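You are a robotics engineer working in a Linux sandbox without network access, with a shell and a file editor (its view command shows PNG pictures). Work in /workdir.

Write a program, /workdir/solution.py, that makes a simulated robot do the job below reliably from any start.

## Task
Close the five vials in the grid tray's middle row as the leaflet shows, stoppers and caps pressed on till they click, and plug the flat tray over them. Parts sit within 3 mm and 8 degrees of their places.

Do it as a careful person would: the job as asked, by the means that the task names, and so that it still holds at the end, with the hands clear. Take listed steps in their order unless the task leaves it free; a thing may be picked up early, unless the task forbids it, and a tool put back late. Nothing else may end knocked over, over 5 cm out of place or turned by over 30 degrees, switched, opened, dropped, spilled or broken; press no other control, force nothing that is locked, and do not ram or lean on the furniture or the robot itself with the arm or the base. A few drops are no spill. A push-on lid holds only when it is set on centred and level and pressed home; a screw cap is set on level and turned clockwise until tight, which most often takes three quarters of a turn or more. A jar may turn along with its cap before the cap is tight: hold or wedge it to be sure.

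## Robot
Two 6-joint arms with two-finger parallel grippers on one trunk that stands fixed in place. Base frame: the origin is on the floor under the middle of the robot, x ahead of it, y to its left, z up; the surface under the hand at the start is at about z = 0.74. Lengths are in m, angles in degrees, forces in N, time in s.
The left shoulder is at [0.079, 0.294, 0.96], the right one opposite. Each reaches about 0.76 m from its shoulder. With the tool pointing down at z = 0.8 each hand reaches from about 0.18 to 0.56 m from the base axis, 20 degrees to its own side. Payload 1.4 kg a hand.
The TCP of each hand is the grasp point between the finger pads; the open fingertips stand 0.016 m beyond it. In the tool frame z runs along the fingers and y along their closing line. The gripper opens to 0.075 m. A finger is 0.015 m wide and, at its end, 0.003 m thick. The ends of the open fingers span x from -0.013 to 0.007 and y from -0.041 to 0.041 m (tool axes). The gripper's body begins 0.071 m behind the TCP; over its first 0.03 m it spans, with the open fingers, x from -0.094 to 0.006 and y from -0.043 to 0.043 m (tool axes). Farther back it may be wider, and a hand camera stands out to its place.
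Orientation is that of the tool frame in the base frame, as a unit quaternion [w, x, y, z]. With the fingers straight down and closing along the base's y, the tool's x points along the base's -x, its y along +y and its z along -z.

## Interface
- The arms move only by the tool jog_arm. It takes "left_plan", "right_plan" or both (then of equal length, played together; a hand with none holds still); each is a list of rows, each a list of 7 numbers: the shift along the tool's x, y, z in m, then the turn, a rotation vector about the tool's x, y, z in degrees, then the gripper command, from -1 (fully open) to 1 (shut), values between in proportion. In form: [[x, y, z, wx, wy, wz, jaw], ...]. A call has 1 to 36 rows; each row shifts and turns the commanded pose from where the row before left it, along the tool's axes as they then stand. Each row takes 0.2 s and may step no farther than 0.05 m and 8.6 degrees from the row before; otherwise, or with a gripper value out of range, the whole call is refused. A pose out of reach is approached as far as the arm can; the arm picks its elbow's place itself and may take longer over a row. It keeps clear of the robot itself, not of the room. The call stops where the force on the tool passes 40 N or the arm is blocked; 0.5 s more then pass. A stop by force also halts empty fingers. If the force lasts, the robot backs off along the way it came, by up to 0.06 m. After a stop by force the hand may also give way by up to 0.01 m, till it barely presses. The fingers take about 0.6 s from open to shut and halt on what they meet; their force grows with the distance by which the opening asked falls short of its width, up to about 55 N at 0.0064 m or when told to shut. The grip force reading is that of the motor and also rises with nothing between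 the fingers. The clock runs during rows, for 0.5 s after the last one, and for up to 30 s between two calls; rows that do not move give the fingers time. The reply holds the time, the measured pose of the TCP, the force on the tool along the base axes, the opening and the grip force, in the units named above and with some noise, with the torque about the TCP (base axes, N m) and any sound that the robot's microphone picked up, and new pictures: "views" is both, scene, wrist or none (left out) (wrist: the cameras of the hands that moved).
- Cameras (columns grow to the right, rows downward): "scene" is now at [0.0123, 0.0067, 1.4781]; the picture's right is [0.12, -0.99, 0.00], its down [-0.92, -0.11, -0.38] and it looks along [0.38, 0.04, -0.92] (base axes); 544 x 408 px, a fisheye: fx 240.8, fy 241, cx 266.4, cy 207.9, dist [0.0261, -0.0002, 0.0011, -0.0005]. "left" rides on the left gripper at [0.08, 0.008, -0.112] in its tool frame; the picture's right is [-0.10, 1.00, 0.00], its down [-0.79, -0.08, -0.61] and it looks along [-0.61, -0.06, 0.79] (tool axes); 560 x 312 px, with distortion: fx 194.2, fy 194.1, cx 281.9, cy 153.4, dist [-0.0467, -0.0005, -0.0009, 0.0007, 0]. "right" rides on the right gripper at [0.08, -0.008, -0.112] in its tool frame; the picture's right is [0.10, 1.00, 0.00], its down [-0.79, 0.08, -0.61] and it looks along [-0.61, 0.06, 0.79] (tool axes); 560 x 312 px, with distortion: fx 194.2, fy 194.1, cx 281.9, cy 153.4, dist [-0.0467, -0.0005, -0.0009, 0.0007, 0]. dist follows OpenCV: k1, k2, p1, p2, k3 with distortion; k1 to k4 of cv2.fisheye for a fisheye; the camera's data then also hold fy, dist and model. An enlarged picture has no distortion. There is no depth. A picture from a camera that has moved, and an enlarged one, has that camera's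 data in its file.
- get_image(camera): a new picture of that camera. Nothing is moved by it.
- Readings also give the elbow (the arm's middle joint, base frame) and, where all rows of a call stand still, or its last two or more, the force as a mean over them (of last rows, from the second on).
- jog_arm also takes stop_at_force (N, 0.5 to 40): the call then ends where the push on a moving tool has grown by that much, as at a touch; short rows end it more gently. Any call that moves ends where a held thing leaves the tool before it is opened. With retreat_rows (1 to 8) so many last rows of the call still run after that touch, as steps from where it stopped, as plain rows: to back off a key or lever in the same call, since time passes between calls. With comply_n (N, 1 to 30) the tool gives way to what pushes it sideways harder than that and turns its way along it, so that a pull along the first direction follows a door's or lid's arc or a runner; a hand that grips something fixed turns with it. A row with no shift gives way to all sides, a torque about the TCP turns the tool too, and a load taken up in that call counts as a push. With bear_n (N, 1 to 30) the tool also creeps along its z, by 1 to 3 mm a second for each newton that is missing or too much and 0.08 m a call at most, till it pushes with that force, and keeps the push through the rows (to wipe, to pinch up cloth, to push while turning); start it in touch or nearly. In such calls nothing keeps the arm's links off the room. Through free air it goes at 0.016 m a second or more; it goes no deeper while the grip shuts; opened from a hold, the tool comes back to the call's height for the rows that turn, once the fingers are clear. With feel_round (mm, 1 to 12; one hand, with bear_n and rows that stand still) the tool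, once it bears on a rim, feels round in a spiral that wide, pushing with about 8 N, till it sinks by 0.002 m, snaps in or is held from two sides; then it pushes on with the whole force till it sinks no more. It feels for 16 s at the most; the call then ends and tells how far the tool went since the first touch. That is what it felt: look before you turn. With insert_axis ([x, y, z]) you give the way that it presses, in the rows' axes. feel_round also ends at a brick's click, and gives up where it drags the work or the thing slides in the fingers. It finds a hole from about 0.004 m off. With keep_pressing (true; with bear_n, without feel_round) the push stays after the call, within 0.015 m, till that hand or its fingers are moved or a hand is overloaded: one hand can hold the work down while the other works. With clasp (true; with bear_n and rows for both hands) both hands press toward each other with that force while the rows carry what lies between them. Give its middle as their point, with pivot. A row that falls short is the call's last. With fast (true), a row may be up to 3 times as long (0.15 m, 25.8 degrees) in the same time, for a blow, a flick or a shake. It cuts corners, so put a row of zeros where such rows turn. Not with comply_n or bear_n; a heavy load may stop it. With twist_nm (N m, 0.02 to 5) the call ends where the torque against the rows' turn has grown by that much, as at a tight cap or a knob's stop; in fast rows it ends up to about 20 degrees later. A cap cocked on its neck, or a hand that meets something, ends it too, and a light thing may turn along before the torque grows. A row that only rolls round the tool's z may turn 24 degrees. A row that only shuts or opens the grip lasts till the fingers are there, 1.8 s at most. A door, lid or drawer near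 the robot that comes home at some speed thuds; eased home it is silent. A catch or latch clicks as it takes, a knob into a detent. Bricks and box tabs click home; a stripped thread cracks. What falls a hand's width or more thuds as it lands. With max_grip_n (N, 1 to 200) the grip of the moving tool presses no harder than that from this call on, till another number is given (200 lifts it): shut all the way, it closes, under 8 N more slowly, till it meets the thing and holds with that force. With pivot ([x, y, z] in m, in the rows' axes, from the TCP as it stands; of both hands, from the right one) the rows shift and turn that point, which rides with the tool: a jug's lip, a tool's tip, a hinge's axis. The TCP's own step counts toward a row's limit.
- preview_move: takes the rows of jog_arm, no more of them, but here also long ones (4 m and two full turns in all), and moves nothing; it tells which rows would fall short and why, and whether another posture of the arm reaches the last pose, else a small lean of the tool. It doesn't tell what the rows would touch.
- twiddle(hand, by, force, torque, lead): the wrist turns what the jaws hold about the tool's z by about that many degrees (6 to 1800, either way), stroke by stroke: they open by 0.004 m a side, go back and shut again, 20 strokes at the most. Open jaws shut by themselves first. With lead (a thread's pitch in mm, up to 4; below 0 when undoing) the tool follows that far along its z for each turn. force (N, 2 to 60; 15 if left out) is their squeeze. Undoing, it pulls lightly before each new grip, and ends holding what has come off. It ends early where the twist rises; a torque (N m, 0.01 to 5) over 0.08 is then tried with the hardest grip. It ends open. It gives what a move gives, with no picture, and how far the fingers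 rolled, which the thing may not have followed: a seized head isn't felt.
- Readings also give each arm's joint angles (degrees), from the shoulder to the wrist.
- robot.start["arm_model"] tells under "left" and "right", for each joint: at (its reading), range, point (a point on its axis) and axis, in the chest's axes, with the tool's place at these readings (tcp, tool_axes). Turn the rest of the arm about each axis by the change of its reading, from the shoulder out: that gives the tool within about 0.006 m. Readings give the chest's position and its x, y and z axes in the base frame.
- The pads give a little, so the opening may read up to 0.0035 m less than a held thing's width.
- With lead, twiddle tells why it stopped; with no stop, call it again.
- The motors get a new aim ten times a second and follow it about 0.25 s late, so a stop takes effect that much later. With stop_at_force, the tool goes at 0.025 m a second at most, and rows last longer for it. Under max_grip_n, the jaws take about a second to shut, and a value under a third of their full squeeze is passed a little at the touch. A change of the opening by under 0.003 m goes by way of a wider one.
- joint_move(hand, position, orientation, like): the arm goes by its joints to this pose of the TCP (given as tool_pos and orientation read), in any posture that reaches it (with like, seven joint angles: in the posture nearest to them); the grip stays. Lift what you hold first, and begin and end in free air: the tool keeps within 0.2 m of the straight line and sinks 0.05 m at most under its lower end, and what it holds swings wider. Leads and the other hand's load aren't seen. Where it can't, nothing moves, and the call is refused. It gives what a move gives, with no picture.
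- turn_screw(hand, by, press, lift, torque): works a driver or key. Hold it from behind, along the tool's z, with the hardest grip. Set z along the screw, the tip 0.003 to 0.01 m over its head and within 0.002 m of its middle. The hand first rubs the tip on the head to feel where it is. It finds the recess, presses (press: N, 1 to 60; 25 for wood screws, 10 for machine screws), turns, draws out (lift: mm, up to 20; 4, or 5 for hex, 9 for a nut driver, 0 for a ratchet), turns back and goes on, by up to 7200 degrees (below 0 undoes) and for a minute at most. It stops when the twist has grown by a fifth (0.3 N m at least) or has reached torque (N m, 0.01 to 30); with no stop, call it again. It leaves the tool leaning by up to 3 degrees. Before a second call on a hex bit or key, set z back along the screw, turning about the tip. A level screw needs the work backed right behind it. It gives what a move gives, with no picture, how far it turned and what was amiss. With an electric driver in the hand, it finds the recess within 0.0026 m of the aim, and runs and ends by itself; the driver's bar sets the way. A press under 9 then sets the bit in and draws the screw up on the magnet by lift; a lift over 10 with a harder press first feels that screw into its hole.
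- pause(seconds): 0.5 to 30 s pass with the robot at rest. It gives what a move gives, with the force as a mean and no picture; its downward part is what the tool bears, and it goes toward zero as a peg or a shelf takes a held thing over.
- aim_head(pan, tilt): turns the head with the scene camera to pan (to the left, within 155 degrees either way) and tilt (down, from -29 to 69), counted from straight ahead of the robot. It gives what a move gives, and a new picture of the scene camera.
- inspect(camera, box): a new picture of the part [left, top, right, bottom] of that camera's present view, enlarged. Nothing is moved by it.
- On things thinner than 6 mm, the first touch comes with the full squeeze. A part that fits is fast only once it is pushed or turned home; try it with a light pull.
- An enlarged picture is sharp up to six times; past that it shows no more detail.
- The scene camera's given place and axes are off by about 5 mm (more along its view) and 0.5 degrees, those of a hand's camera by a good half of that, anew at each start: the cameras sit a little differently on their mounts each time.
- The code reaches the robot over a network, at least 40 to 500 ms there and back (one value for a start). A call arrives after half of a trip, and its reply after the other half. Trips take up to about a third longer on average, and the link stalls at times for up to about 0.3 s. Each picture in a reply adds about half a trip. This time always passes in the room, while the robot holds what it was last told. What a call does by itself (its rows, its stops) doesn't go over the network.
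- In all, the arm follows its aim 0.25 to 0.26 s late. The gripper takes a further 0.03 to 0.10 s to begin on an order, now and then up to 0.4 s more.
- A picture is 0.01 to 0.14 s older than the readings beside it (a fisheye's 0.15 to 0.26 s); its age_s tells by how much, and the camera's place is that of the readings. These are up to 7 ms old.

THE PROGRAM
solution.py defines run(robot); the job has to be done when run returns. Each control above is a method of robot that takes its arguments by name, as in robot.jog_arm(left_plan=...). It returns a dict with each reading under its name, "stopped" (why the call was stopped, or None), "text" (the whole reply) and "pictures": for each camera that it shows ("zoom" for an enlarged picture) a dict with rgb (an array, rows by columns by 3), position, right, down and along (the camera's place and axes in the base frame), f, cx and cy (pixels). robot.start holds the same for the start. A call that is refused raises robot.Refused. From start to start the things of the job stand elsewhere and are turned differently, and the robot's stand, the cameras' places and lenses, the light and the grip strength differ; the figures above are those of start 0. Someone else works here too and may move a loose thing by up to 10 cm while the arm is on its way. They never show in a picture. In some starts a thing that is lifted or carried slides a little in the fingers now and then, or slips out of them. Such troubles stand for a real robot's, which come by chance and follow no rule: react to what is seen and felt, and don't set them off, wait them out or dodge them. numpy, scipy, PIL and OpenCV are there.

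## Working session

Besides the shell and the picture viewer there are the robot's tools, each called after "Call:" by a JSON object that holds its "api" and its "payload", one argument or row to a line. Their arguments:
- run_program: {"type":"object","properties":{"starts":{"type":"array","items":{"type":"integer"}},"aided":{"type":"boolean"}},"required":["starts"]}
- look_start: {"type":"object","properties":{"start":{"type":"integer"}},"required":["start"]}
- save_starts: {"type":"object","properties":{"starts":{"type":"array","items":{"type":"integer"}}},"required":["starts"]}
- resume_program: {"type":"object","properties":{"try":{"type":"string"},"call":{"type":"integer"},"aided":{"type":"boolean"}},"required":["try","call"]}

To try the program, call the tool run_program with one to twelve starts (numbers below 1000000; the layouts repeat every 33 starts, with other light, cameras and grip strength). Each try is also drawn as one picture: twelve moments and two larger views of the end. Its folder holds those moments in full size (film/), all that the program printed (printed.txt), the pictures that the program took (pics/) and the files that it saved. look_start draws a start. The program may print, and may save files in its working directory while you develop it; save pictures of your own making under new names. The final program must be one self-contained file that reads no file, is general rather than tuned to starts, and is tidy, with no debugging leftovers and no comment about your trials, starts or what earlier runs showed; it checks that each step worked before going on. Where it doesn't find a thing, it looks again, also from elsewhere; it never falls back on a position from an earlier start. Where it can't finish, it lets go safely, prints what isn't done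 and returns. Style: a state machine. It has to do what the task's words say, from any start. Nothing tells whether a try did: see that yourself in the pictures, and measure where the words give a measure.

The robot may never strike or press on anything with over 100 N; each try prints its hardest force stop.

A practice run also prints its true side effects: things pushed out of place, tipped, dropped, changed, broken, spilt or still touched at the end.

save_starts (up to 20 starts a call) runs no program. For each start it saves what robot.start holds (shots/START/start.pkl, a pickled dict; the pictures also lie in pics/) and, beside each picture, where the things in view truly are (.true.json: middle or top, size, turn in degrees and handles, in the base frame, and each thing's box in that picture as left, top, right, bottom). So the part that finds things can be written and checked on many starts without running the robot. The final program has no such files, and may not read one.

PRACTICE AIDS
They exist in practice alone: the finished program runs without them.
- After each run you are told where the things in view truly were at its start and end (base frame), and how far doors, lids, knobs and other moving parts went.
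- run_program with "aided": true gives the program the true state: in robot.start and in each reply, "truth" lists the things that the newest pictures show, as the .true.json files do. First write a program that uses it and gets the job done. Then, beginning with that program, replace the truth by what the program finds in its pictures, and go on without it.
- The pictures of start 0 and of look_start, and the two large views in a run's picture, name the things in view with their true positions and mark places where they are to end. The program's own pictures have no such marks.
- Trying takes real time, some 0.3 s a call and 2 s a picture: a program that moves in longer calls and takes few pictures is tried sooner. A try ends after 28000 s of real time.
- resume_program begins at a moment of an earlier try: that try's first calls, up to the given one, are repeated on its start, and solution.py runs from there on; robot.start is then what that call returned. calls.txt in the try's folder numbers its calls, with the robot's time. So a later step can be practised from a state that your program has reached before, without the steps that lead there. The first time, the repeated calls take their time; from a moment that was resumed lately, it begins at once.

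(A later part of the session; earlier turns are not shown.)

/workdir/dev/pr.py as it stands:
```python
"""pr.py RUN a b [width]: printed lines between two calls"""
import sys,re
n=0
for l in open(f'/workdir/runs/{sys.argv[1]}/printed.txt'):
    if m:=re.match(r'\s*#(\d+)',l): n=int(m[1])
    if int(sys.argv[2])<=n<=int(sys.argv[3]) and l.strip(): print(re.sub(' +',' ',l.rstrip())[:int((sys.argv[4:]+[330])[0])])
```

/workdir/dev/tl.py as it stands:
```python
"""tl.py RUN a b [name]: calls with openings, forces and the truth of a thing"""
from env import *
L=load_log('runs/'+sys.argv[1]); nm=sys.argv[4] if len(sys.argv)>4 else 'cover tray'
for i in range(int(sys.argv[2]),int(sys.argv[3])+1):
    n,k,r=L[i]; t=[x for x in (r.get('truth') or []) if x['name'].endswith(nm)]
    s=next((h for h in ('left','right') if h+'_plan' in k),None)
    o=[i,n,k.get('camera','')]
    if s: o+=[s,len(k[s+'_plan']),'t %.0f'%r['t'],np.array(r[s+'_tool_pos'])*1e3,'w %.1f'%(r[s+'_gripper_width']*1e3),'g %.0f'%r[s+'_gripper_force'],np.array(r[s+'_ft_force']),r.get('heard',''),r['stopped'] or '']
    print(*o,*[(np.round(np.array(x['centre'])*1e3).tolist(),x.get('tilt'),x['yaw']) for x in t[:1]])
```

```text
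                                                                                                                                                                                                                                                                                                                                                                                                                                                                                                                                                                                                                                                                                                                                                                                                                                                                                                                                                                                                                                                                                                                                                                                                                                                                                                                                                                                                                                                                                                                                                                                                                                                                                                                                                                                                                                                                                                                                                                                                                                                                                                                                                                                                                                                                                                                                                                                                                                                                                                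                                    
END; [3 3 3 3 3]; True; {'pick': 16, 'insert': 19, 'press': 5}

start 69: the program ran to its end; ended at 1398 s after 1047 calls; force stops 0; side effects: none; picture: runs/035_start69/film.png
truly, at the start (base frame, m): long white grid tray middle [0.596, 0.073, 0.754], turned -89.0 degrees; powder vial middle [0.459, 0.278, 0.764], turned 170.0 degrees; powder vial middle [0.382, 0.282, 0.764], turned 166.0 degrees; powder vial middle [0.357, 0.362, 0.764], turned -101.0 degrees; powder vial middle [0.395, 0.219, 0.764], turned -22.0 degrees; powder vial middle [0.416, 0.164, 0.764], turned -98.0 degrees; flat white cover tray middle [0.655, -0.204, 0.779], turned -130.0 degrees; long grey stopper middle [0.511, 0.354, 0.746], turned -132.0 degrees; blue vial cap middle [0.372, -0.166, 0.747], turned 119.0 degrees; long grey stopper middle [0.655, 0.264, 0.746], turned 69.0 degrees; blue vial cap middle [0.419, -0.079, 0.747], turned -61.0 degrees; long grey stopper middle [0.458, 0.03, 0.746], turned -51.0 degrees; blue vial cap middle [0.387, 0.099, 0.747], turned -133.0 degrees; long grey stopper middle [0.502, 0.205, 0.746], turned -3.0 degrees; blue vial cap middle [0.36, -0.035, 0.747], turned -59.0 degrees; long grey stopper middle [0.541, 0.277, 0.746], turned 154.0 degrees
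truly, at the end (base frame, m): long white grid tray middle [0.598, 0.072, 0.754], turned -88.0 degrees; powder vial middle [0.599, 0.071, 0.776], turned 59.0 degrees; powder vial middle [0.596, 0.159, 0.776], turned -131.0 degrees; powder vial middle [0.597, 0.115, 0.776], turned -39.0 degrees; powder vial middle [0.6, 0.027, 0.776], turned 33.0 degrees; powder vial middle [0.601, -0.016, 0.776], turned -106.0 degrees; flat white cover tray middle [0.598, 0.071, 0.791], turned -88.0 degrees; blue vial cap middle [0.6, 0.027, 0.8], turned 110.0 degrees; blue vial cap middle [0.597, 0.115, 0.8], turned -100.0 degrees; blue vial cap middle [0.601, -0.016, 0.8], turned -92.0 degrees; blue vial cap middle [0.596, 0.159, 0.8], turned -27.0 degrees; blue vial cap middle [0.599, 0.071, 0.8], turned 143.0 degrees; agar dish middle [0.425, -0.445, 0.746], turned 90.0 degrees; agar dish middle [0.425, -0.375, 0.746], turned 90.0 degrees; agar dish middle [0.5, -0.48, 0.746], turned 90.0 degrees; agar dish middle [0.5, -0.41, 0.746], turned 90.0 degrees
                                                                                                                                                                                                                                                                                                                                                                                                                                                                                                                                                                                                                                                                                                                                                                                                                                                                                                                                                                                                                                                                                                                                                                                                                                                                                                                                                                                          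                                                                                                                                                                                                                                                                                                                                                                                                                                                                                                                                                                                                                                                                                                                                                                                                                                                                                                                                                                                                                                                                     
END; [3 3 3 3 3]; True; {'pick': 17, 'insert': 17, 'press': 5, 'hand_over': 1}; #540 pick: ('the stopper is not where it was seen')

start 75: the program ran to its end; ended at 1352 s after 987 calls; force stops 0; side effects: close cap2 is still touched; picture: runs/035_start75/film.png
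truly, at the start (base frame, m): long white grid tray middle [0.514, -0.08, 0.754], turned 101.0 degrees; powder vial middle [0.449, 0.241, 0.764], turned 29.0 degrees; powder vial middle [0.595, 0.191, 0.764], turned 101.0 degrees; powder vial middle [0.356, 0.048, 0.764], turned -42.0 degrees; powder vial middle [0.473, 0.158, 0.764], turned 20.0 degrees; powder vial middle [0.348, -0.006, 0.764], turned -130.0 degrees; flat white cover tray middle [0.48, -0.452, 0.781], turned 10.0 degrees; long grey stopper middle [0.546, 0.13, 0.746], turned -169.0 degrees; blue vial cap middle [0.319, 0.223, 0.747], turned 2.0 degrees; long grey stopper middle [0.352, 0.143, 0.746], turned 36.0 degrees; blue vial cap middle [0.377, -0.147, 0.747], turned 94.0 degrees; blue vial cap middle [0.304, -0.236, 0.747], turned 60.0 degrees; long grey stopper middle [0.356, -0.075, 0.746], turned 29.0 degrees; blue vial cap middle [0.285, -0.065, 0.747], turned 2.0 degrees; long grey stopper middle [0.287, 0.022, 0.746], turned 58.0 degrees; blue vial cap middle [0.272, -0.116, 0.747], turned -129.0 degrees
truly, at the end (base frame, m): long white grid tray middle [0.514, -0.08, 0.754], turned 101.0 degrees; powder vial middle [0.498, 0.006, 0.776], turned 70.0 degrees; powder vial middle [0.515, -0.08, 0.776], turned 54.0 degrees; powder vial middle [0.523, -0.123, 0.776], turned -90.0 degrees; powder vial middle [0.506, -0.038, 0.776], turned 46.0 degrees; powder vial middle [0.531, -0.166, 0.776], turned -161.0 degrees; flat white cover tray middle [0.48, -0.452, 0.781], turned 10.0 degrees; blue vial cap middle [0.531, -0.166, 0.8], turned 23.0 degrees; blue vial cap middle [0.515, -0.08, 0.8], turned 81.0 degrees; long grey stopper middle [0.506, -0.038, 0.798], turned 164.0 degrees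; blue vial cap middle [0.164, 0.556, 0.986], turned -158.0 degrees; blue vial cap middle [0.285, -0.065, 0.747], turned 2.0 degrees; long grey stopper middle [0.523, -0.123, 0.798], turned 32.0 degrees; blue vial cap middle [0.498, 0.006, 0.8], turned -87.0 degrees; agar dish middle [0.375, -0.525, 0.746], turned 90.0 degrees; agar dish middle [0.375, -0.595, 0.746], turned 90.0 degrees
                                                                                                                                                                                                                                                                                                                                                                                                                                                                                                                                                                                                                                                                                                                                                                                                                                                                                                                                                                                                                                                                                                                                                                                                                                                                                                                                                                                                                                                                                                                                                                                                                                                                                                                                                                                                                                                                                                                                                                                                                                                                                         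                        
END; [3 2 3 2 3]; False; {'pick': 14, 'insert': 14, 'press': 5}; #895 align: ('the left arm cannot reach that far'); #906 choose: ('no way is found to move the cap'); #914 choose: ('no way is found to move the cap'); #922 choose: ('no way is found to move the cap'); #930 choose: ('no way is found to move the cap'); #938 choose: ('no way is found to move the cap'); #946 choose: ('no way is found to move the cap'); #954 choose: ('no way is found to move the cap')

start 66: the program ran to its end; ended at 1386 s after 1114 calls; force stops 0; side effects: none; picture: runs/035_start66/film.png
truly, at the start (base frame, m): long white grid tray middle [0.512, -0.025, 0.754], turned -92.0 degrees; powder vial middle [0.706, 0.33, 0.764], turned 165.0 degrees; powder vial middle [0.412, 0.044, 0.764], turned -95.0 degrees; powder vial middle [0.386, 0.253, 0.764], turned -173.0 degrees; powder vial middle [0.324, 0.004, 0.764], turned -20.0 degrees; powder vial middle [0.268, 0.114, 0.764], turned -79.0 degrees; flat white cover tray middle [0.611, -0.365, 0.774], turned 180.0 degrees; long grey stopper middle [0.409, -0.005, 0.746], turned -143.0 degrees; blue vial cap middle [0.427, -0.218, 0.747], turned 166.0 degrees; blue vial cap middle [0.444, 0.161, 0.747], turned -4.0 degrees; long grey stopper middle [0.428, 0.284, 0.746], turned 117.0 degrees; blue vial cap middle [0.376, -0.26, 0.747], turned 17.0 degrees; long grey stopper middle [0.553, 0.189, 0.746], turned -125.0 degrees; blue vial cap middle [0.381, -0.072, 0.747], turned -97.0 degrees; long grey stopper middle [0.332, 0.126, 0.746], turned -82.0 degrees; blue vial cap middle [0.418, -0.36, 0.747], turned -88.0 degrees
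truly, at the end (base frame, m): long white grid tray middle [0.513, -0.025, 0.754], turned -92.0 degrees; powder vial middle [0.514, 0.019, 0.776], turned 163.0 degrees; powder vial middle [0.512, -0.069, 0.776], turned -56.0 degrees; powder vial middle [0.516, 0.062, 0.776], turned 142.0 degrees; powder vial middle [0.513, -0.024, 0.776], turned -103.0 degrees; powder vial middle [0.511, -0.112, 0.776], turned -172.0 degrees; flat white cover tray middle [0.513, -0.025, 0.791], turned -91.0 degrees; blue vial cap middle [0.513, -0.024, 0.8], turned -75.0 degrees; blue vial cap middle [0.516, 0.062, 0.8], turned 5.0 degrees; blue vial cap middle [0.512, -0.069, 0.8], turned 166.0 degrees; blue vial cap middle [0.514, 0.019, 0.8], turned -158.0 degrees; blue vial cap middle [0.511, -0.112, 0.8], turned -69.0 degrees; agar dish middle [0.375, -0.545, 0.746], turned 90.0 degrees; agar dish middle [0.375, -0.475, 0.746], turned 90.0 degrees; agar dish middle [0.45, -0.58, 0.746], turned 90.0 degrees; agar dish middle [0.45, -0.51, 0.746], turned 90.0 degrees
                                                                                                                                                                                                                                                                                                                                                                                                                                                                                                                                                                                                                                                                                                                                                                                                                                                                                                                                                                                                                                                                                                                                                                                                                                                                                                                                                                              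                                                                                                                                                                                                                                                                                                                                                                                                                                                                                                                                                                                                                                                                                                                                                                                                                                                                                                                                                                                                                                                                                    
END; [3 3 3 3 3]; True; {'pick': 17, 'insert': 21, 'press': 5, 'hand_over': 1}; #168 pick: ('the vial is not where it was seen')

start 67: the program ran to its end; ended at 1756 s after 1174 calls; force stops 0; side effects: none; picture: runs/035_start67/film.png
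truly, at the start (base frame, m): long white grid tray middle [0.569, -0.024, 0.754], turned -90.0 degrees; powder vial middle [0.621, 0.235, 0.764], turned -11.0 degrees; powder vial middle [0.395, 0.147, 0.764], turned -109.0 degrees; powder vial middle [0.654, 0.302, 0.764], turned 175.0 degrees; powder vial middle [0.421, -0.058, 0.764], turned 81.0 degrees; powder vial middle [0.438, 0.307, 0.764], turned 167.0 degrees; flat white cover tray middle [0.637, -0.34, 0.767], turned -166.0 degrees; long grey stopper middle [0.458, 0.005, 0.746], turned 61.0 degrees; blue vial cap middle [0.45, -0.128, 0.747], turned 97.0 degrees; long grey stopper middle [0.47, 0.182, 0.746], turned -37.0 degrees; long grey stopper middle [0.369, 0.013, 0.746], turned 157.0 degrees; blue vial cap middle [0.443, 0.056, 0.747], turned -70.0 degrees; long grey stopper middle [0.475, -0.065, 0.746], turned -121.0 degrees; blue vial cap middle [0.439, -0.176, 0.747], turned -164.0 degrees; long grey stopper middle [0.577, 0.166, 0.746], turned -154.0 degrees; blue vial cap middle [0.362, -0.051, 0.747], turned 75.0 degrees
truly, at the end (base frame, m): long white grid tray middle [0.571, -0.025, 0.754], turned -89.0 degrees; powder vial middle [0.572, -0.024, 0.776], turned -32.0 degrees; powder vial middle [0.572, -0.068, 0.776], turned -148.0 degrees; powder vial middle [0.571, 0.018, 0.776], turned 178.0 degrees; powder vial middle [0.573, -0.113, 0.776], turned 125.0 degrees; powder vial middle [0.57, 0.063, 0.776], turned 63.0 degrees; flat white cover tray middle [0.572, -0.025, 0.791], turned -89.0 degrees; blue vial cap middle [0.571, 0.018, 0.8], turned 77.0 degrees; blue vial cap middle [0.573, -0.113, 0.8], turned 134.0 degrees; blue vial cap middle [0.572, -0.024, 0.8], turned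 -19.0 degrees; blue vial cap middle [0.572, -0.068, 0.8], turned -173.0 degrees; blue vial cap middle [0.57, 0.063, 0.8], turned 96.0 degrees; agar dish middle [0.425, -0.545, 0.746], turned 90.0 degrees; agar dish middle [0.425, -0.475, 0.746], turned 90.0 degrees; agar dish middle [0.5, -0.58, 0.746], turned 90.0 degrees; agar dish middle [0.5, -0.51, 0.746], turned 90.0 degrees
                                                                                                                                                                                                                                                                                                                                                                                                                                                                                                                                                                                                                                                                                                                                                                                                                                                                                                                                                                                                                                                                                                                                                                                                                                                                                                                                                                                                                                                                                                                                                                                                                                                                                                                                                                                                                                                                                                                                                                                                                                                                                               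                       
END; [3 3 3 3 3]; True; {'pick': 17, 'insert': 18, 'press': 5, 'search': 2, 'set_down': 1}; #1043 choose: ('no way is found to move the cover'); #1050 choose: ('no way is found to move the cover'); #1057 choose: ('no way is found to move the cover'); #1064 choose: ('no way is found to move the cover'); #1110 search: ("the hands' cameras find no cover"); #1120 choose: ('no way is found to move the cover'); #1127 choose: ('no way is found to move the cover')

start 79: the program ran to its end; ended at 1605 s after 988 calls; force stops 0; side effects: none; picture: runs/035_start79/film.png
truly, at the start (base frame, m): long white grid tray middle [0.547, 0.131, 0.754], turned -90.0 degrees; powder vial middle [0.454, 0.419, 0.764], turned -80.0 degrees; powder vial middle [0.354, 0.39, 0.764], turned -160.0 degrees; powder vial middle [0.56, 0.409, 0.764], turned -169.0 degrees; powder vial middle [0.607, 0.307, 0.764], turned 149.0 degrees; powder vial middle [0.501, 0.316, 0.764], turned 66.0 degrees; flat white cover tray middle [0.632, -0.095, 0.779], turned 170.0 degrees; long grey stopper middle [0.379, 0.217, 0.746], turned -59.0 degrees; blue vial cap middle [0.404, 0.278, 0.747], turned -24.0 degrees; long grey stopper middle [0.413, 0.115, 0.746], turned 39.0 degrees; blue vial cap middle [0.345, -0.036, 0.747], turned -158.0 degrees; long grey stopper middle [0.352, 0.33, 0.746], turned -95.0 degrees; blue vial cap middle [0.374, -0.104, 0.747], turned 154.0 degrees; long grey stopper middle [0.357, 0.093, 0.746], turned 102.0 degrees; blue vial cap middle [0.335, 0.266, 0.747], turned -116.0 degrees; long grey stopper middle [0.455, 0.154, 0.746], turned -11.0 degrees
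truly, at the end (base frame, m): long white grid tray middle [0.547, 0.131, 0.754], turned -90.0 degrees; powder vial middle [0.548, 0.086, 0.776], turned -171.0 degrees; powder vial middle [0.548, 0.174, 0.776], turned 172.0 degrees; powder vial middle [0.547, 0.218, 0.776], turned 174.0 degrees; powder vial middle [0.547, 0.13, 0.776], turned 119.0 degrees; powder vial middle [0.548, 0.043, 0.776], turned 133.0 degrees; flat white cover tray middle [0.547, 0.13, 0.791], turned 90.0 degrees; blue vial cap middle [0.548, 0.043, 0.8], turned -127.0 degrees; agar dish middle [0.425, -0.395, 0.746], turned 90.0 degrees; agar dish middle [0.425, -0.325, 0.746], turned 90.0 degrees; agar dish middle [0.5, -0.43, 0.746], turned 90.0 degrees
                                                                                                                                                                                                                                                                                                                                                                                                                                                                                                                                                                                                                                                                                                                                                                                                                                                                                                                                                                                                                                                                                                                                                                                                                                                                                                                                                                                                                                                                                                                                                                                                                                                                                                                     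                                                                                                                                                                                                                                                                                                                                                                                                                                                                                                                                                                                                                                                                                                                                                             
END; [3 3 3 3 3]; True; {'pick': 17, 'insert': 16, 'press': 5}; #166 pick: ('the vial is not where it was seen')

start 51: the program ran to its end; ended at 1274 s after 1031 calls; force stops 0; side effects: none; picture: runs/035_start51/film.png
truly, at the start (base frame, m): long white grid tray middle [0.51, 0.04, 0.754], turned -92.0 degrees; powder vial middle [0.611, 0.065, 0.764], turned 167.0 degrees; powder vial middle [0.38, 0.223, 0.764], turned 159.0 degrees; powder vial middle [0.381, 0.318, 0.764], turned -102.0 degrees; powder vial middle [0.521, 0.279, 0.764], turned 151.0 degrees; powder vial middle [0.501, 0.214, 0.764], turned -64.0 degrees; flat white cover tray middle [0.567, -0.211, 0.779], turned 165.0 degrees; long grey stopper middle [0.322, 0.016, 0.746], turned -31.0 degrees; blue vial cap middle [0.324, 0.188, 0.747], turned -160.0 degrees; long grey stopper middle [0.274, 0.136, 0.746], turned -138.0 degrees; blue vial cap middle [0.342, 0.063, 0.747], turned -117.0 degrees; long grey stopper middle [0.389,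 0.138, 0.746], turned 79.0 degrees; long grey stopper middle [0.612, 0.133, 0.746], turned -147.0 degrees; blue vial cap middle [0.369, -0.021, 0.747], turned -96.0 degrees; long grey stopper middle [0.277, 0.243, 0.746], turned 7.0 degrees; blue vial cap middle [0.394, -0.123, 0.747], turned 50.0 degrees
truly, at the end (base frame, m): long white grid tray middle [0.51, 0.04, 0.754], turned -92.0 degrees; powder vial middle [0.507, -0.048, 0.776], turned 133.0 degrees; powder vial middle [0.513, 0.084, 0.776], turned -175.0 degrees; powder vial middle [0.509, -0.003, 0.776], turned 114.0 degrees; powder vial middle [0.511, 0.04, 0.776], turned 68.0 degrees; powder vial middle [0.515, 0.129, 0.776], turned -37.0 degrees; flat white cover tray middle [0.511, 0.041, 0.791], turned -92.0 degrees; blue vial cap middle [0.509, -0.003, 0.8], turned -132.0 degrees; blue vial cap middle [0.515, 0.129, 0.8], turned -90.0 degrees; blue vial cap middle [0.507, -0.048, 0.8], turned -91.0 degrees; blue vial cap middle [0.513, 0.084, 0.8], turned 173.0 degrees; blue vial cap middle [0.511, 0.04, 0.8], turned 7.0 degrees; agar dish middle [0.375, -0.495, 0.746], turned 90.0 degrees; agar dish middle [0.375, -0.425, 0.746], turned 90.0 degrees; agar dish middle [0.45, -0.53, 0.746], turned 90.0 degrees; agar dish middle [0.45, -0.46, 0.746], turned 90.0 degrees
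                                                                                                                                                                                                                                                                                                                                                                                                                                                                                                                                                                                                                                                                                                                                                                                                                                                                                                                                                                                                                                                                                                                                                                                                                                                                                                                                                                                                                                                                                                                                                                                                                                                                                                                                                                                                                                                                                                                                                                                                                                                                                                                                                                                                                                                                                                                                                                                                                                                                                                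                                    
END; [3 3 3 3 3]; True; {'pick': 16, 'insert': 17, 'press': 5}

start 39: the program ran to its end; ended at 1496 s after 1103 calls; force stops 0; side effects: none; picture: runs/035_start39/film.png
truly, at the start (base frame, m): long white grid tray middle [0.591, 0.09, 0.754], turned -87.0 degrees; powder vial middle [0.612, 0.31, 0.764], turned 156.0 degrees; powder vial middle [0.551, 0.329, 0.764], turned 94.0 degrees; powder vial middle [0.369, 0.322, 0.764], turned 137.0 degrees; powder vial middle [0.556, 0.274, 0.764], turned 27.0 degrees; powder vial middle [0.466, 0.169, 0.764], turned -49.0 degrees; flat white cover tray middle [0.58, -0.142, 0.779], turned -172.0 degrees; long grey stopper middle [0.504, 0.419, 0.746], turned 134.0 degrees; blue vial cap middle [0.455, 0.101, 0.747], turned 129.0 degrees; long grey stopper middle [0.406, 0.223, 0.746], turned 143.0 degrees; blue vial cap middle [0.324, 0.153, 0.747], turned -120.0 degrees; long grey stopper middle [0.429, 0.298, 0.746], turned 117.0 degrees; blue vial cap middle [0.471, 0.002, 0.747], turned 81.0 degrees; long grey stopper middle [0.403, 0.149, 0.746], turned 156.0 degrees; blue vial cap middle [0.358, -0.115, 0.747], turned 43.0 degrees; long grey stopper middle [0.396, -0.049, 0.746], turned 50.0 degrees
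truly, at the end (base frame, m): long white grid tray middle [0.595, 0.093, 0.754], turned -87.0 degrees; powder vial middle [0.598, 0.049, 0.776], turned 106.0 degrees; powder vial middle [0.593, 0.137, 0.776], turned 140.0 degrees; powder vial middle [0.596, 0.093, 0.776], turned 151.0 degrees; powder vial middle [0.591, 0.181, 0.776], turned 6.0 degrees; powder vial middle [0.6, 0.005, 0.776], turned -53.0 degrees; flat white cover tray middle [0.596, 0.094, 0.791], turned 93.0 degrees; blue vial cap middle [0.591, 0.181, 0.8], turned 33.0 degrees; blue vial cap middle [0.593, 0.137, 0.8], turned 126.0 degrees; blue vial cap middle [0.596, 0.093, 0.8], turned 24.0 degrees; long grey stopper middle [0.6, 0.005, 0.798], turned 151.0 degrees; blue vial cap middle [0.598, 0.049, 0.8], turned 7.0 degrees; blue vial cap middle [0.6, 0.005, 0.8], turned -144.0 degrees; agar dish middle [0.425, -0.445, 0.746], turned 90.0 degrees; agar dish middle [0.425, -0.375, 0.746], turned 90.0 degrees; agar dish middle [0.5, -0.48, 0.746], turned 90.0 degrees
                                                                                                                                                                                                                                                                                                                                                                                                                                                                                                                                                                                                                                                                                                                                                                                                                                                                                                                                                                                                                                                                                                                                                                                                                                                                                                                                                                                          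                                                                                                                                                                                                                                                                                                                                                                                                                                                                                                                                                                                                                                                                                                                                                                                                                                                                                                                                                                                                                                                                                                                                          
END; [3 3 3 3 3]; True; {'pick': 16, 'insert': 17, 'press': 8}

start 45: the program ran to its end; ended at 1409 s after 1059 calls; force stops 0; side effects: none; picture: runs/035_start45/film.png
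truly, at the start (base frame, m): long white grid tray middle [0.579, -0.013, 0.754], turned 96.0 degrees; powder vial middle [0.603, 0.217, 0.764], turned 27.0 degrees; powder vial middle [0.444, 0.266, 0.764], turned -172.0 degrees; powder vial middle [0.408, -0.003, 0.764], turned 108.0 degrees; powder vial middle [0.613, 0.272, 0.764], turned 133.0 degrees; powder vial middle [0.631, 0.166, 0.764], turned 79.0 degrees; flat white cover tray middle [0.59, -0.225, 0.779], turned 0.0 degrees; long grey stopper middle [0.434, 0.357, 0.746], turned 20.0 degrees; blue vial cap middle [0.397, 0.273, 0.747], turned -139.0 degrees; long grey stopper middle [0.431, -0.051, 0.746], turned 92.0 degrees; blue vial cap middle [0.356, -0.115, 0.747], turned 132.0 degrees; long grey stopper middle [0.631, 0.334, 0.746], turned -86.0 degrees; blue vial cap middle [0.43, -0.119, 0.747], turned 20.0 degrees; long grey stopper middle [0.346, 0.006, 0.746], turned -59.0 degrees; blue vial cap middle [0.401, -0.227, 0.747], turned -124.0 degrees; long grey stopper middle [0.458, 0.195, 0.746], turned 61.0 degrees
truly, at the end (base frame, m): long white grid tray middle [0.579, -0.01, 0.754], turned 97.0 degrees; powder vial middle [0.584, -0.053, 0.776], turned 65.0 degrees; powder vial middle [0.569, 0.078, 0.776], turned -159.0 degrees; powder vial middle [0.59, -0.096, 0.776], turned 129.0 degrees; powder vial middle [0.574, 0.034, 0.776], turned -171.0 degrees; powder vial middle [0.58, -0.01, 0.776], turned 89.0 degrees; flat white cover tray middle [0.579, -0.01, 0.791], turned 97.0 degrees; blue vial cap middle [0.569, 0.078, 0.8], turned 85.0 degrees; agar dish middle [0.425, -0.495, 0.746], turned 90.0 degrees; agar dish middle [0.425, -0.425, 0.746], turned 90.0 degrees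; agar dish middle [0.5, -0.53, 0.746], turned 90.0 degrees; agar dish middle [0.5, -0.46, 0.746], turned 90.0 degrees; agar dish middle [0.5, -0.39, 0.746], turned 90.0 degrees
                                                                                                                                                                                                                                                                                                                                                                                                                                                                                                                                                                                                                                                                                                                                                                                                                                                                                                                                                                                                                                                                                                                                                                                                                                                                                                                                                                                                                                                                                                                                                                                                                                                                                                                                                                                                                                                                                                                                                                                                                                                                                                                                                                                                                                                                                                              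                                                                                                                                                                                                      
END; [3 3 3 3 3]; True; {'pick': 16, 'insert': 18, 'press': 5, 'hand_over': 1}

start 48: the program ran to its end; ended at 2193 s after 1909 calls; force stops 0; side effects: none; picture: runs/035_start48/film.png
truly, at the start (base frame, m): long white grid tray middle [0.59, 0.139, 0.754], turned -85.0 degrees; powder vial middle [0.48, 0.286, 0.764], turned -179.0 degrees; powder vial middle [0.471, 0.384, 0.764], turned -163.0 degrees; powder vial middle [0.463, 0.168, 0.764], turned -83.0 degrees; powder vial middle [0.361, 0.266, 0.764], turned -107.0 degrees; powder vial middle [0.422, 0.344, 0.764], turned -85.0 degrees; flat white cover tray middle [0.584, -0.153, 0.779], turned -177.0 degrees; long grey stopper middle [0.438, 0.445, 0.746], turned -79.0 degrees; long grey stopper middle [0.349, 0.356, 0.746], turned -25.0 degrees; blue vial cap middle [0.361, 0.044, 0.747], turned 29.0 degrees; long grey stopper middle [0.551, -0.043, 0.746], turned -162.0 degrees; blue vial cap middle [0.341, 0.212, 0.747], turned -47.0 degrees; long grey stopper middle [0.358, -0.003, 0.746], turned 87.0 degrees; blue vial cap middle [0.414, 0.238, 0.747], turned -6.0 degrees; long grey stopper middle [0.422, 0.151, 0.746], turned 95.0 degrees; blue vial cap middle [0.461, -0.031, 0.747], turned -105.0 degrees
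truly, at the end (base frame, m): long white grid tray middle [0.591, 0.139, 0.754], turned -85.0 degrees; powder vial middle [0.598, 0.051, 0.776], turned -141.0 degrees; powder vial middle [0.595, 0.095, 0.776], turned 60.0 degrees; powder vial middle [0.584, 0.226, 0.776], turned -128.0 degrees; powder vial middle [0.588, 0.183, 0.776], turned 116.0 degrees; powder vial middle [0.592, 0.139, 0.776], turned 179.0 degrees; flat white cover tray middle [0.592, 0.139, 0.791], turned 95.0 degrees; blue vial cap middle [0.598, 0.051, 0.8], turned -142.0 degrees; blue vial cap middle [0.584, 0.226, 0.8], turned -56.0 degrees; blue vial cap middle [0.595, 0.095, 0.8], turned -172.0 degrees; blue vial cap middle [0.588, 0.183, 0.8], turned -132.0 degrees; blue vial cap middle [0.592, 0.139, 0.8], turned -141.0 degrees; agar dish middle [0.425, -0.395, 0.746], turned 90.0 degrees; agar dish middle [0.425, -0.325, 0.746], turned 90.0 degrees; agar dish middle [0.5, -0.43, 0.746], turned 90.0 degrees
                                                                                                                                                                                                                                                                                                                                                                                                                                                                                                                                                                                                                                                                                                                                                                                                                                                                                                                                                                                                                                                                                                                                                                                                                                                                                                                                                                                                                                                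                                                                                                                                                                                                                                                                                                                                                                                                                                                                                                                                                                                                                                                                                                                                                                                                                                     
END; [3 3 3 3 3]; True; {'pick': 21, 'insert': 48, 'press': 5, 'set_down': 5}; #1038 align: ('the cap does not go home'); #1202 align: ('the cap does not go home'); #1247 align: ('the cap has turned in the fingers'); #1460 align: ('the cap does not go home'); #1741 align: ('the cap does not go home')
```

```bash
cd /workdir/dev; export OMP_NUM_THREADS=1 OPENBLAS_NUM_THREADS=1; python3 pr.py 035_start75 850 910 600; cat show.py
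```

```text
#851 t=1075 CHOOSE cap [3 2 3 2 3]
 plan left seat 3 cost 0.3 part [ 304.1 -236.1 740. ] tilt 0 slant 35 [-6.3 0. 20.3] [-64. 61. -24. 17. -11. 13.] [-32. 54. -24. 33. -26. 41.]
#851 t=1075 PICK cap [3 2 3 2 3]
 #854 any [-4.7 -2.2 5.9] [-0.3 0.2 0. ] tilt 0.4 1.0 150
 #864 resting [ 0.4 0.4 -0.2] [0. 0.2 0. ] tilt 0.5 0.93 140
#875 t=1114 CARRY cap [3 2 3 2 3]
 #877 held [ 1.5 -2.1 3.6] [-11.3 -2.2 0.1] tilt 11.6 0.62 54
 #878 tray [-0.2 0.3 0.1] [-0.1 0.1 -0.2] tilt 0.2 0.97 186
#878 t=1120 ALIGN cap [3 2 3 2 3]
 #880 held [-0.7 0.9 0.3] [ 0.8 0.1 -0. ] tilt 0.5 0.61 51
 #881 tray [-1.3 -2.9 0.4] [ 0. 0. -0.4] tilt 0.2 0.97 167
 #886 held [-0.3 1.1 0.1] [ 3.3 0.5 -0.2] tilt 3.5 0.64 52
 #887 tray [0.6 0.5 1.1] [-0. -0.2 0.1] tilt 0.1 0.99 161
#887 t=1127 INSERT cap [3 2 3 2 3]
 lower (-0.4 -1.4 13.7|4) (-0.9 -0.7 12.9|4) (0.9 0.8 12.1|5) (2.9 1.7 11.5|4) (3.3 2.3 11.2|8) turn 1.5 w 24.4
 #893 held [ 1.1 -1.6 2.1] [-16.8 -3. -0.2] tilt 15.1 0.72 59
 #894 tray [ 0.4 1.6 -2.3] [0.1 0.1 0.2] tilt 0.1 0.96 162
#895 t=1133 ALIGN cap [3 2 3 2 3]
align: the left arm cannot reach that far
#895 t=1133 RECOVER cap [3 2 3 2 3]
#897 t=1136 SURVEY cap [3 2 3 2 3]
 seen [0, 0, 1, 1] tray [513.4 -79.7 768. ] 101.0
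#906 t=1145 CHOOSE cap [3 2 3 2 3]
choose: no way is found to move the cap
#906 t=1145 RECOVER cap [3 2 3 2 3]
#906 t=1145 SURVEY cap [3 2 3 2 3]
 seen [0, 0, 1, 1] tray [512.4 -79.1 768. ] 101.0
"""show.py RUN filter(s): montage of logged matches. filters: kind=,who=,fn=,n=a-b ; cols=,size=,max="""
from env import *
from base import load_notes
run=sys.argv[1]; o=dict(a.split('=') for a in sys.argv[2:]); L=load_log('runs/'+run); ims=[];lab=[]
for w,d in load_notes('runs/'+run):
    if w!='match' or any(d[k] not in o[k].split(',') for k in ('kind','who','fn') if k in o): continue
    if 'n' in o and not any(int(r.split('-')[0])<=d['n']<=int(r.split('-')[-1]) for r in o['n'].split(',')): continue
    v=View(list(L[d['n']][2]['pictures'].values())[0],Pose(*d['cam'])); im=v.rgb.astype('uint8')
    v.clear=np.unpackbits(d['clear'])[:v.clear.size].reshape(v.clear.shape); ok=v.shows(v.project(d['pts']))
    if 'raw' not in o: draw(v,d['pts'][ok],(255,0,0),im); draw(v,d['pts'][~ok],(255,255,0),im)
    ims.append(im); lab.append(f"{d['n']} {d['who']} {d['share']:.2f}")
m=int(o.get('max',16)); mont(ims[:m],cols=int(o.get('cols',4)),size=int(o.get('size',480)),labels=lab)
```

```bash
cd /workdir/dev; export OMP_NUM_THREADS=1 OPENBLAS_NUM_THREADS=1; python3 tl.py 035_start75 862 876 zzz; python3 show.py 035_start75 n=850-894 fn=sight_resting,sight_held cols=3 size=460
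```

```text
862 jog_arm  left 2 t 1100 [ 298.9 -237.5  785.7] w 39.5 g 0 [-2.7  3.5  0.9]  
863 jog_arm  left 4 t 1102 [ 295.9 -234.3  774.7] w 39.5 g 0 [0.1 0.2 2.6]  
864 inspect left
865 jog_arm  left 2 t 1103 [ 297.6 -235.9  770.9] w 39.5 g 0 [-5.4  8.5  1.8]  
866 jog_arm  left 2 t 1104 [ 298.  -236.7  770.3] w 39.5 g 0 [-5.3  9.3  1.6]  
867 jog_arm  left 2 t 1105 [ 297.7 -236.8  769.8] w 39.5 g 0 [-0.8  1.1  2.3]  
868 jog_arm  left 2 t 1106 [ 297.1 -234.6  767.8] w 39.5 g 0 [ 1.4 -4.   0.3]  
869 jog_arm  left 2 t 1107 [ 296.3 -235.2  767.7] w 39.5 g 0 [-2.7  5.8 -0.2]  
870 jog_arm  left 2 t 1108 [ 297.7 -235.7  768. ] w 39.5 g 0 [ 3.  -7.8  0.6]  
871 jog_arm  left 2 t 1109 [ 297.6 -236.   768.3] w 39.5 g 0 [-0.9  1.2 -2.4]  
872 jog_arm  left 2 t 1110 [ 298.4 -235.8  769.1] w 39.5 g 0 [ 3.  -7.2 -2.8]  
873 jog_arm  left 2 t 1111 [ 298.4 -235.1  769.8] w 39.5 g 0 [ 4.5 -9.6 -3.3]  
874 jog_arm  left 3 t 1113 [ 297.5 -235.3  769.8] w 24.4 g 26 [ 3.2 -5.9  0.3]  
875 jog_arm  left 4 t 1114 [ 299.5 -238.4  790.8] w 24.4 g 27 [ 0.6 -0.9 -4.4]  
876 jog_arm  left 23 t 1120 [507.7 -31.  849.1] w 24.4 g 26 [ 1.3 -1.9  0.8]  
```

View /workdir/pics/a.png

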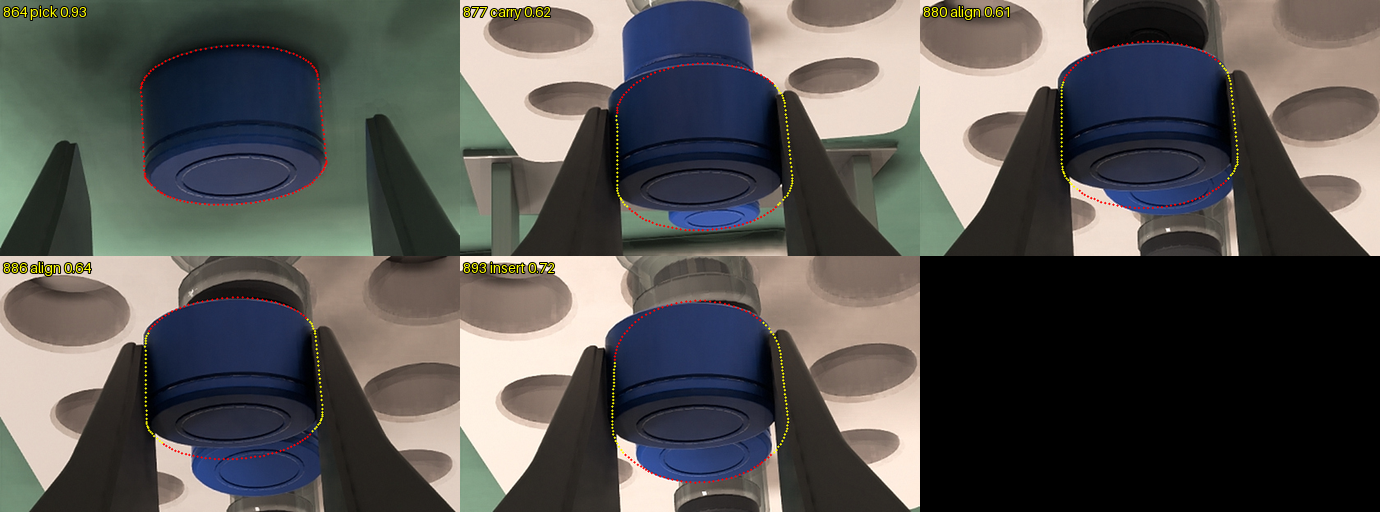

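```bash
cd /workdir; sed -n '/^def whiteness/,$p' src/10_geometry.py | sed -n '1,135p'; cat dev/t33.py dev/t35.py
```

```text
def whiteness(rgb):
    return rgb.min(-1) / 150


def greyness(rgb):
    return 4 * (rgb[..., 0] - rgb[..., 1]) / (rgb[..., 1] + 30)


def colours(rgb):
    """Brightness and two hues, for glass, whose edges may go either way."""
    red, green, blue = np.moveaxis(np.log(np.maximum(rgb, 0) + 20), -1, 0)
    return np.dstack([green, 2 * (red - green), 2 * (blue - green)])


def find_edges(image, pixels, normals, reach):
    """Along each normal: the offset of the steepest fall (of colour pictures, change) and its size."""
    pace = 0.25 if reach <= 4 else 0.5
    gap = int(round(2 / pace))
    offsets = np.arange(-reach - 1, reach + 1.01, pace)
    at = pixels[:, None] + normals[:, None] * offsets[:, None]
    layers = np.moveaxis(np.atleast_3d(image), 2, 0)
    profiles = np.stack([map_coordinates(layer, [at[..., 1], at[..., 0]], order=1, mode="nearest")
                         for layer in layers], -1)
    fall = profiles[:, :-gap] - profiles[:, gap:]
    fall = fall[..., 0] if len(layers) == 1 else norm(fall)
    offsets = offsets[gap // 2:-gap // 2]
    peak = (fall * (1 - 0.4 * (offsets / reach) ** 2)).argmax(1)
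    size = fall[np.arange(len(peak)), peak]
    weight = np.clip(fall - 0.5 * size[:, None], 0, None) * (abs(offsets - offsets[peak, None]) < 2.5) + 1e-9
    return weight @ offsets / weight.sum(1), size


def drawn(view, outline, pose):
    """A model's edge points, their pixels and their outward normals in the picture."""
    eye = pose.inverse(view.pose.p)
    points, outward = outline(eye)
    ahead = (pose(points) - view.pose.p) @ view.pose.axis > 15 * MM
    points, outward = points[ahead], outward[ahead]
    pixels = view.project(pose(points))
    along = view.project(pose(points + 1e-5 * unit(np.cross(points - eye, outward)))) - pixels
    return points, pixels, unit(np.c_[along[:, 1], -along[:, 0]])


def seek(view, image, outline, guesses, shifts, pace, contrast):
    """The guesses, best first, each moved by that one of the shifts, `pace` apart, at which it meets most edges.

    Guesses count a little less the farther they are turned from the first.
    """
    down, right = np.gradient(np.atleast_3d(cv2.GaussianBlur(image, (0, 0), 0.8)), axis=(0, 1))
    power = 1 if image.ndim == 2 else 2
    fall = ((-right - 1j * down) ** power).sum(2) * view.clear
    fall = (fall / (abs(fall) + (contrast / power ** 2) ** power)).astype(np.complex64)
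    fall = cv2.GaussianBlur(fall[..., None].view(np.float32), (0, 0), 0.6 * pace * view.scale_at(guesses.p[0]))
    found = []
    for guess in guesses:
        points, _, normals = (each[::1 + len(each) // 150] for each in drawn(view, outline, guess))
        at = np.clip(view.project(guess(points) + shifts[:, None]) + 0.5, 0, view.size - 1).astype(int)
        scores = (fall.view(np.complex64)[at[..., 1], at[..., 0], 0] @ (normals @ [1, -1j]) ** power).real
        trust = 1 - 0.04 * np.tanh(norm(guesses[0].step_to(guess)[3:]) / (10 * DEG))
        found.append((trust * scores.max() / max(len(points), 1), guess + shifts[scores.argmax()]))
    return [pose for _, pose in sorted(found, key=lambda each: -each[0])]


def disc(axes, radius, pace):
    """Shifts all over a disc in the plane of the first two axes."""
    steps = np.arange(-(radius // pace), radius // pace + 1) * pace
    shifts = np.stack(combinations(steps, steps), -1)
    return shifts[norm(shifts) <= radius] @ axes[:, :2].T


def both_ways(most, pace):
    """Zero, and then steps to either side."""
    return np.r_[0, np.outer(np.arange(pace, 1.001 * most, pace), [1, -1]).ravel()]


class Match(namedtuple("Match", "pose share count")):
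    """A fitted pose, with the share and the number of the model's edge points that the picture bears out."""

    @property
    def merit(self):
        return self.count * self.share


def best_of(matches):
    return max(matches, key=lambda match: match.merit, default=Match(None, 0.0, 0))


def match_edges(view, image, outline, guess, spread, reaches, contrast, axes=np.eye(3), start=None, centre=np.zeros(3)):
    """Moves a model from `guess`, or from `start`, till its edges lie on those of the picture.

    `outline(eye)` gives edge points and their outward normals in the model's frame. `spread` tells how far
    `guess` may be off along `axes` and about them at the model's `centre`; `reaches` are the rounds' search widths.
    """
    frame, pivot, back = np.kron(np.eye(2), axes), guess @ Pose(centre), Pose(-centre)
    x = np.zeros(6) if start is None else frame.T @ pivot.step_to(start @ Pose(centre))
    scale = view.scale_at(pivot.p)
    share, count = 0.0, 0
    for reach in reaches:
        reach = max(2.0, np.ceil(reach * scale))
        points, pixels, normals = drawn(view, outline, pivot.stepped(frame @ x) @ back)
        keep = view.shows(pixels)
        if keep.sum() < 12:
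            return Match(guess, 0.0, 0)
        points, pixels, normals = points[keep] - centre, pixels[keep], normals[keep]
        offset, size = find_edges(image, pixels, normals, reach)
        found, edges = size > contrast, pixels + normals * offset[:, None]

        def residual(trial):
            moved = view.project(pivot.stepped(frame @ trial)(points[found]))
            return ((moved - edges[found]) * normals[found]).sum(1)

        x = robust_fit(residual, x, np.asarray(spread) / 3, reach / 4)
        count = int((abs(residual(x)) < max(0.8, 0.2 * MM * scale)).sum())
        share = count / len(points)
    return Match(pivot.stepped(frame @ x) @ back, share, count)


class Block:
    """A convex body: a level rectangle grown by the radii of (radius, height) pairs. All are given in mm."""

    def __init__(self, *profile, half=(0, 0), at=(0, 0)):
        radii, heights = np.array(profile, float).T * MM
        ring = circle(64)
        core = (np.r_[at, 0] + np.sign(ring) * np.r_[half, 0]) * MM
        self.points = np.concatenate([core + ring * r + Z * h for r, h in zip(radii, heights)])
        self.centre = np.r_[np.array(at) * MM, heights[[0, -1]].mean()]
        self.half = np.r_[np.array(half) * MM, np.ptp(heights) / 2]
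        self.radius = radii.max()

    def distance(self, points):
        dx, dy, dz = np.moveaxis(abs(points - self.centre) - self.half, -1, 0)
        return beyond(beyond(dx, dy) - self.radius, dz)

    def balls(self):
        """Rows (x, y, z, radius) of balls that roughly fill the block."""
"""t33.py KIND RUNS: caches, per carry, the resting views and the held views with truth -> /tmp/carry_KIND.pkl"""
from env import *
import pickle
def carries(run,K):
    L=load_log('runs/'+run); M=[m for m in matches(run,kind=K.name)]; C=[]; rest=[]
    for (v,g,p,d),nx in zip(M,M[1:]):
        pic=dict(list(L[d['n']][2]['pictures'].values())[0])
        e=dict(run=run,pic=pic,d=d,true=None,tilt=None)
        if d['fn']=='sight_resting': rest=(rest+[e])[-2:]
        if d['fn']!='sight_held': continue
        if d['who']=='pick': C.append(list(rest))
        T=(L[d['n']][2].get('truth') or [])+(L[nx[3]['n']][2].get('truth') or [])
        tr=[t for t in T if 'grid tray' in t['name']]; c=p(K.shape.centre)
        t=min([t for t in T if t['name'].endswith(K.name)],key=lambda t:norm(t['centre']-c),default=None)
        if nx[3]['fn']=='sight_tray' and tr and t and d['who']!='pick': e['true']=t['centre']-(np.array(tr[0]['centre'])+Z*.014)+nx[2].p; e['tray']=(nx[2].p,nx[2].R); e['truetray']=tr[0]; e['t']=t
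        e['tilt']=t and t.get('tilt',0)
        C[-1].append(e)
    return C
for K in SMALL_PARTS:
    C=[c for run in sys.argv[1:] for c in carries(run,K)]
    pickle.dump(C,open(f'/tmp/carry_{K.name}.pkl','wb')); print(K.name,len(C),flush=True)
"""t35.py: sequential replay of held sightings with the current sight_held (or variants)"""
from env import *
import env,pickle; from base import Pic
def view(e):
    d=e['d']; v=View(Pic(e['pic']),Pose(*d['cam'])); v.tool=Pose(*d['tool']); v.clear=np.unpackbits(d['clear'])[:v.clear.size].reshape(v.clear.shape); return v
class A:
    def __init__(s,v): s.v=v; s.pose=v.tool; s.mount=v.tool.inverse@v.pose
    def look_at(s,*a): return s.v
def variant(depth,feature=None,roll=.05,both=True,least=.45):
    def f(arm,kind,held):
        v=arm.v; middle=v.tool@Pose(held(kind.shape.centre)); along=unit(middle.p-v.pose.p); across=unit(np.cross(along,v.tool.R[:,0]))
        guesses=middle@spun(Y,both_ways(24*DEG,2*DEG))@middle.inverse@v.tool@held
        image=kind.feature(v.rgb)
        st=seek(v,image,kind.outline,guesses,disc(v.pose.R,5*MM,FINE),FINE,kind.contrast)[:1]
        if feature: image=feature(v.rgb)
        m=best_of(match_edges(v,image,kind.outline,s,[.01,.002,depth,.005,roll,.005],(1.4*FINE,FINE,.6*FINE),kind.contrast,np.c_[np.cross(across,along),across,along],centre=kind.shape.centre) for s in [guesses[0]]*both+st)
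        f.share=m.share
        return v.tool.inverse@m.pose if m.share>least else held
    return f
def test(K,f,verbose=False):
    C=pickle.load(open(f'/tmp/carry_{K.name}.pkl','rb')); E=[]
    for c in C:
        H=[e for e in c if e['d']['fn']=='sight_held']; h=Pose(*H[0]['d']['tool']).inverse@Pose(*H[0]['d']['guess'])
        for i,e in enumerate(H[1:]):
            a=A(view(e)); h=f(a,K,h); p=a.pose@h
            if e['true'] is None or i<2: continue
            err=(p(K.shape.centre)-e['true'])@spun(Z,bearing(p.p-a.v.pose.p)).R*1e3
            if norm(err)<15: E.append([*err,p.tilt/DEG-e['tilt'],e['d']['who']=='insert',0])
            if verbose and 15>norm(err)>verbose: print('   ',e['run'],e['d']['n'],e['d']['who'],np.array(E[-1]))
    E=np.array(E)
    for w in (0,1):
        x=E[E[:,4]==w]; print(K.name,['align ','insert'][w],len(x),'mean',x[:,:4].mean(0).round(2),'sd',x[:,:4].std(0).round(2),'max',abs(x[:,:4]).max(0).round(2),'share %.2f min %.2f'%(x[:,5].mean(),x[:,5].min()),flush=True)
np.set_printoptions(precision=2)
if __name__=='__main__':
    for K in SMALL_PARTS: test(K,sight_held,2)
```

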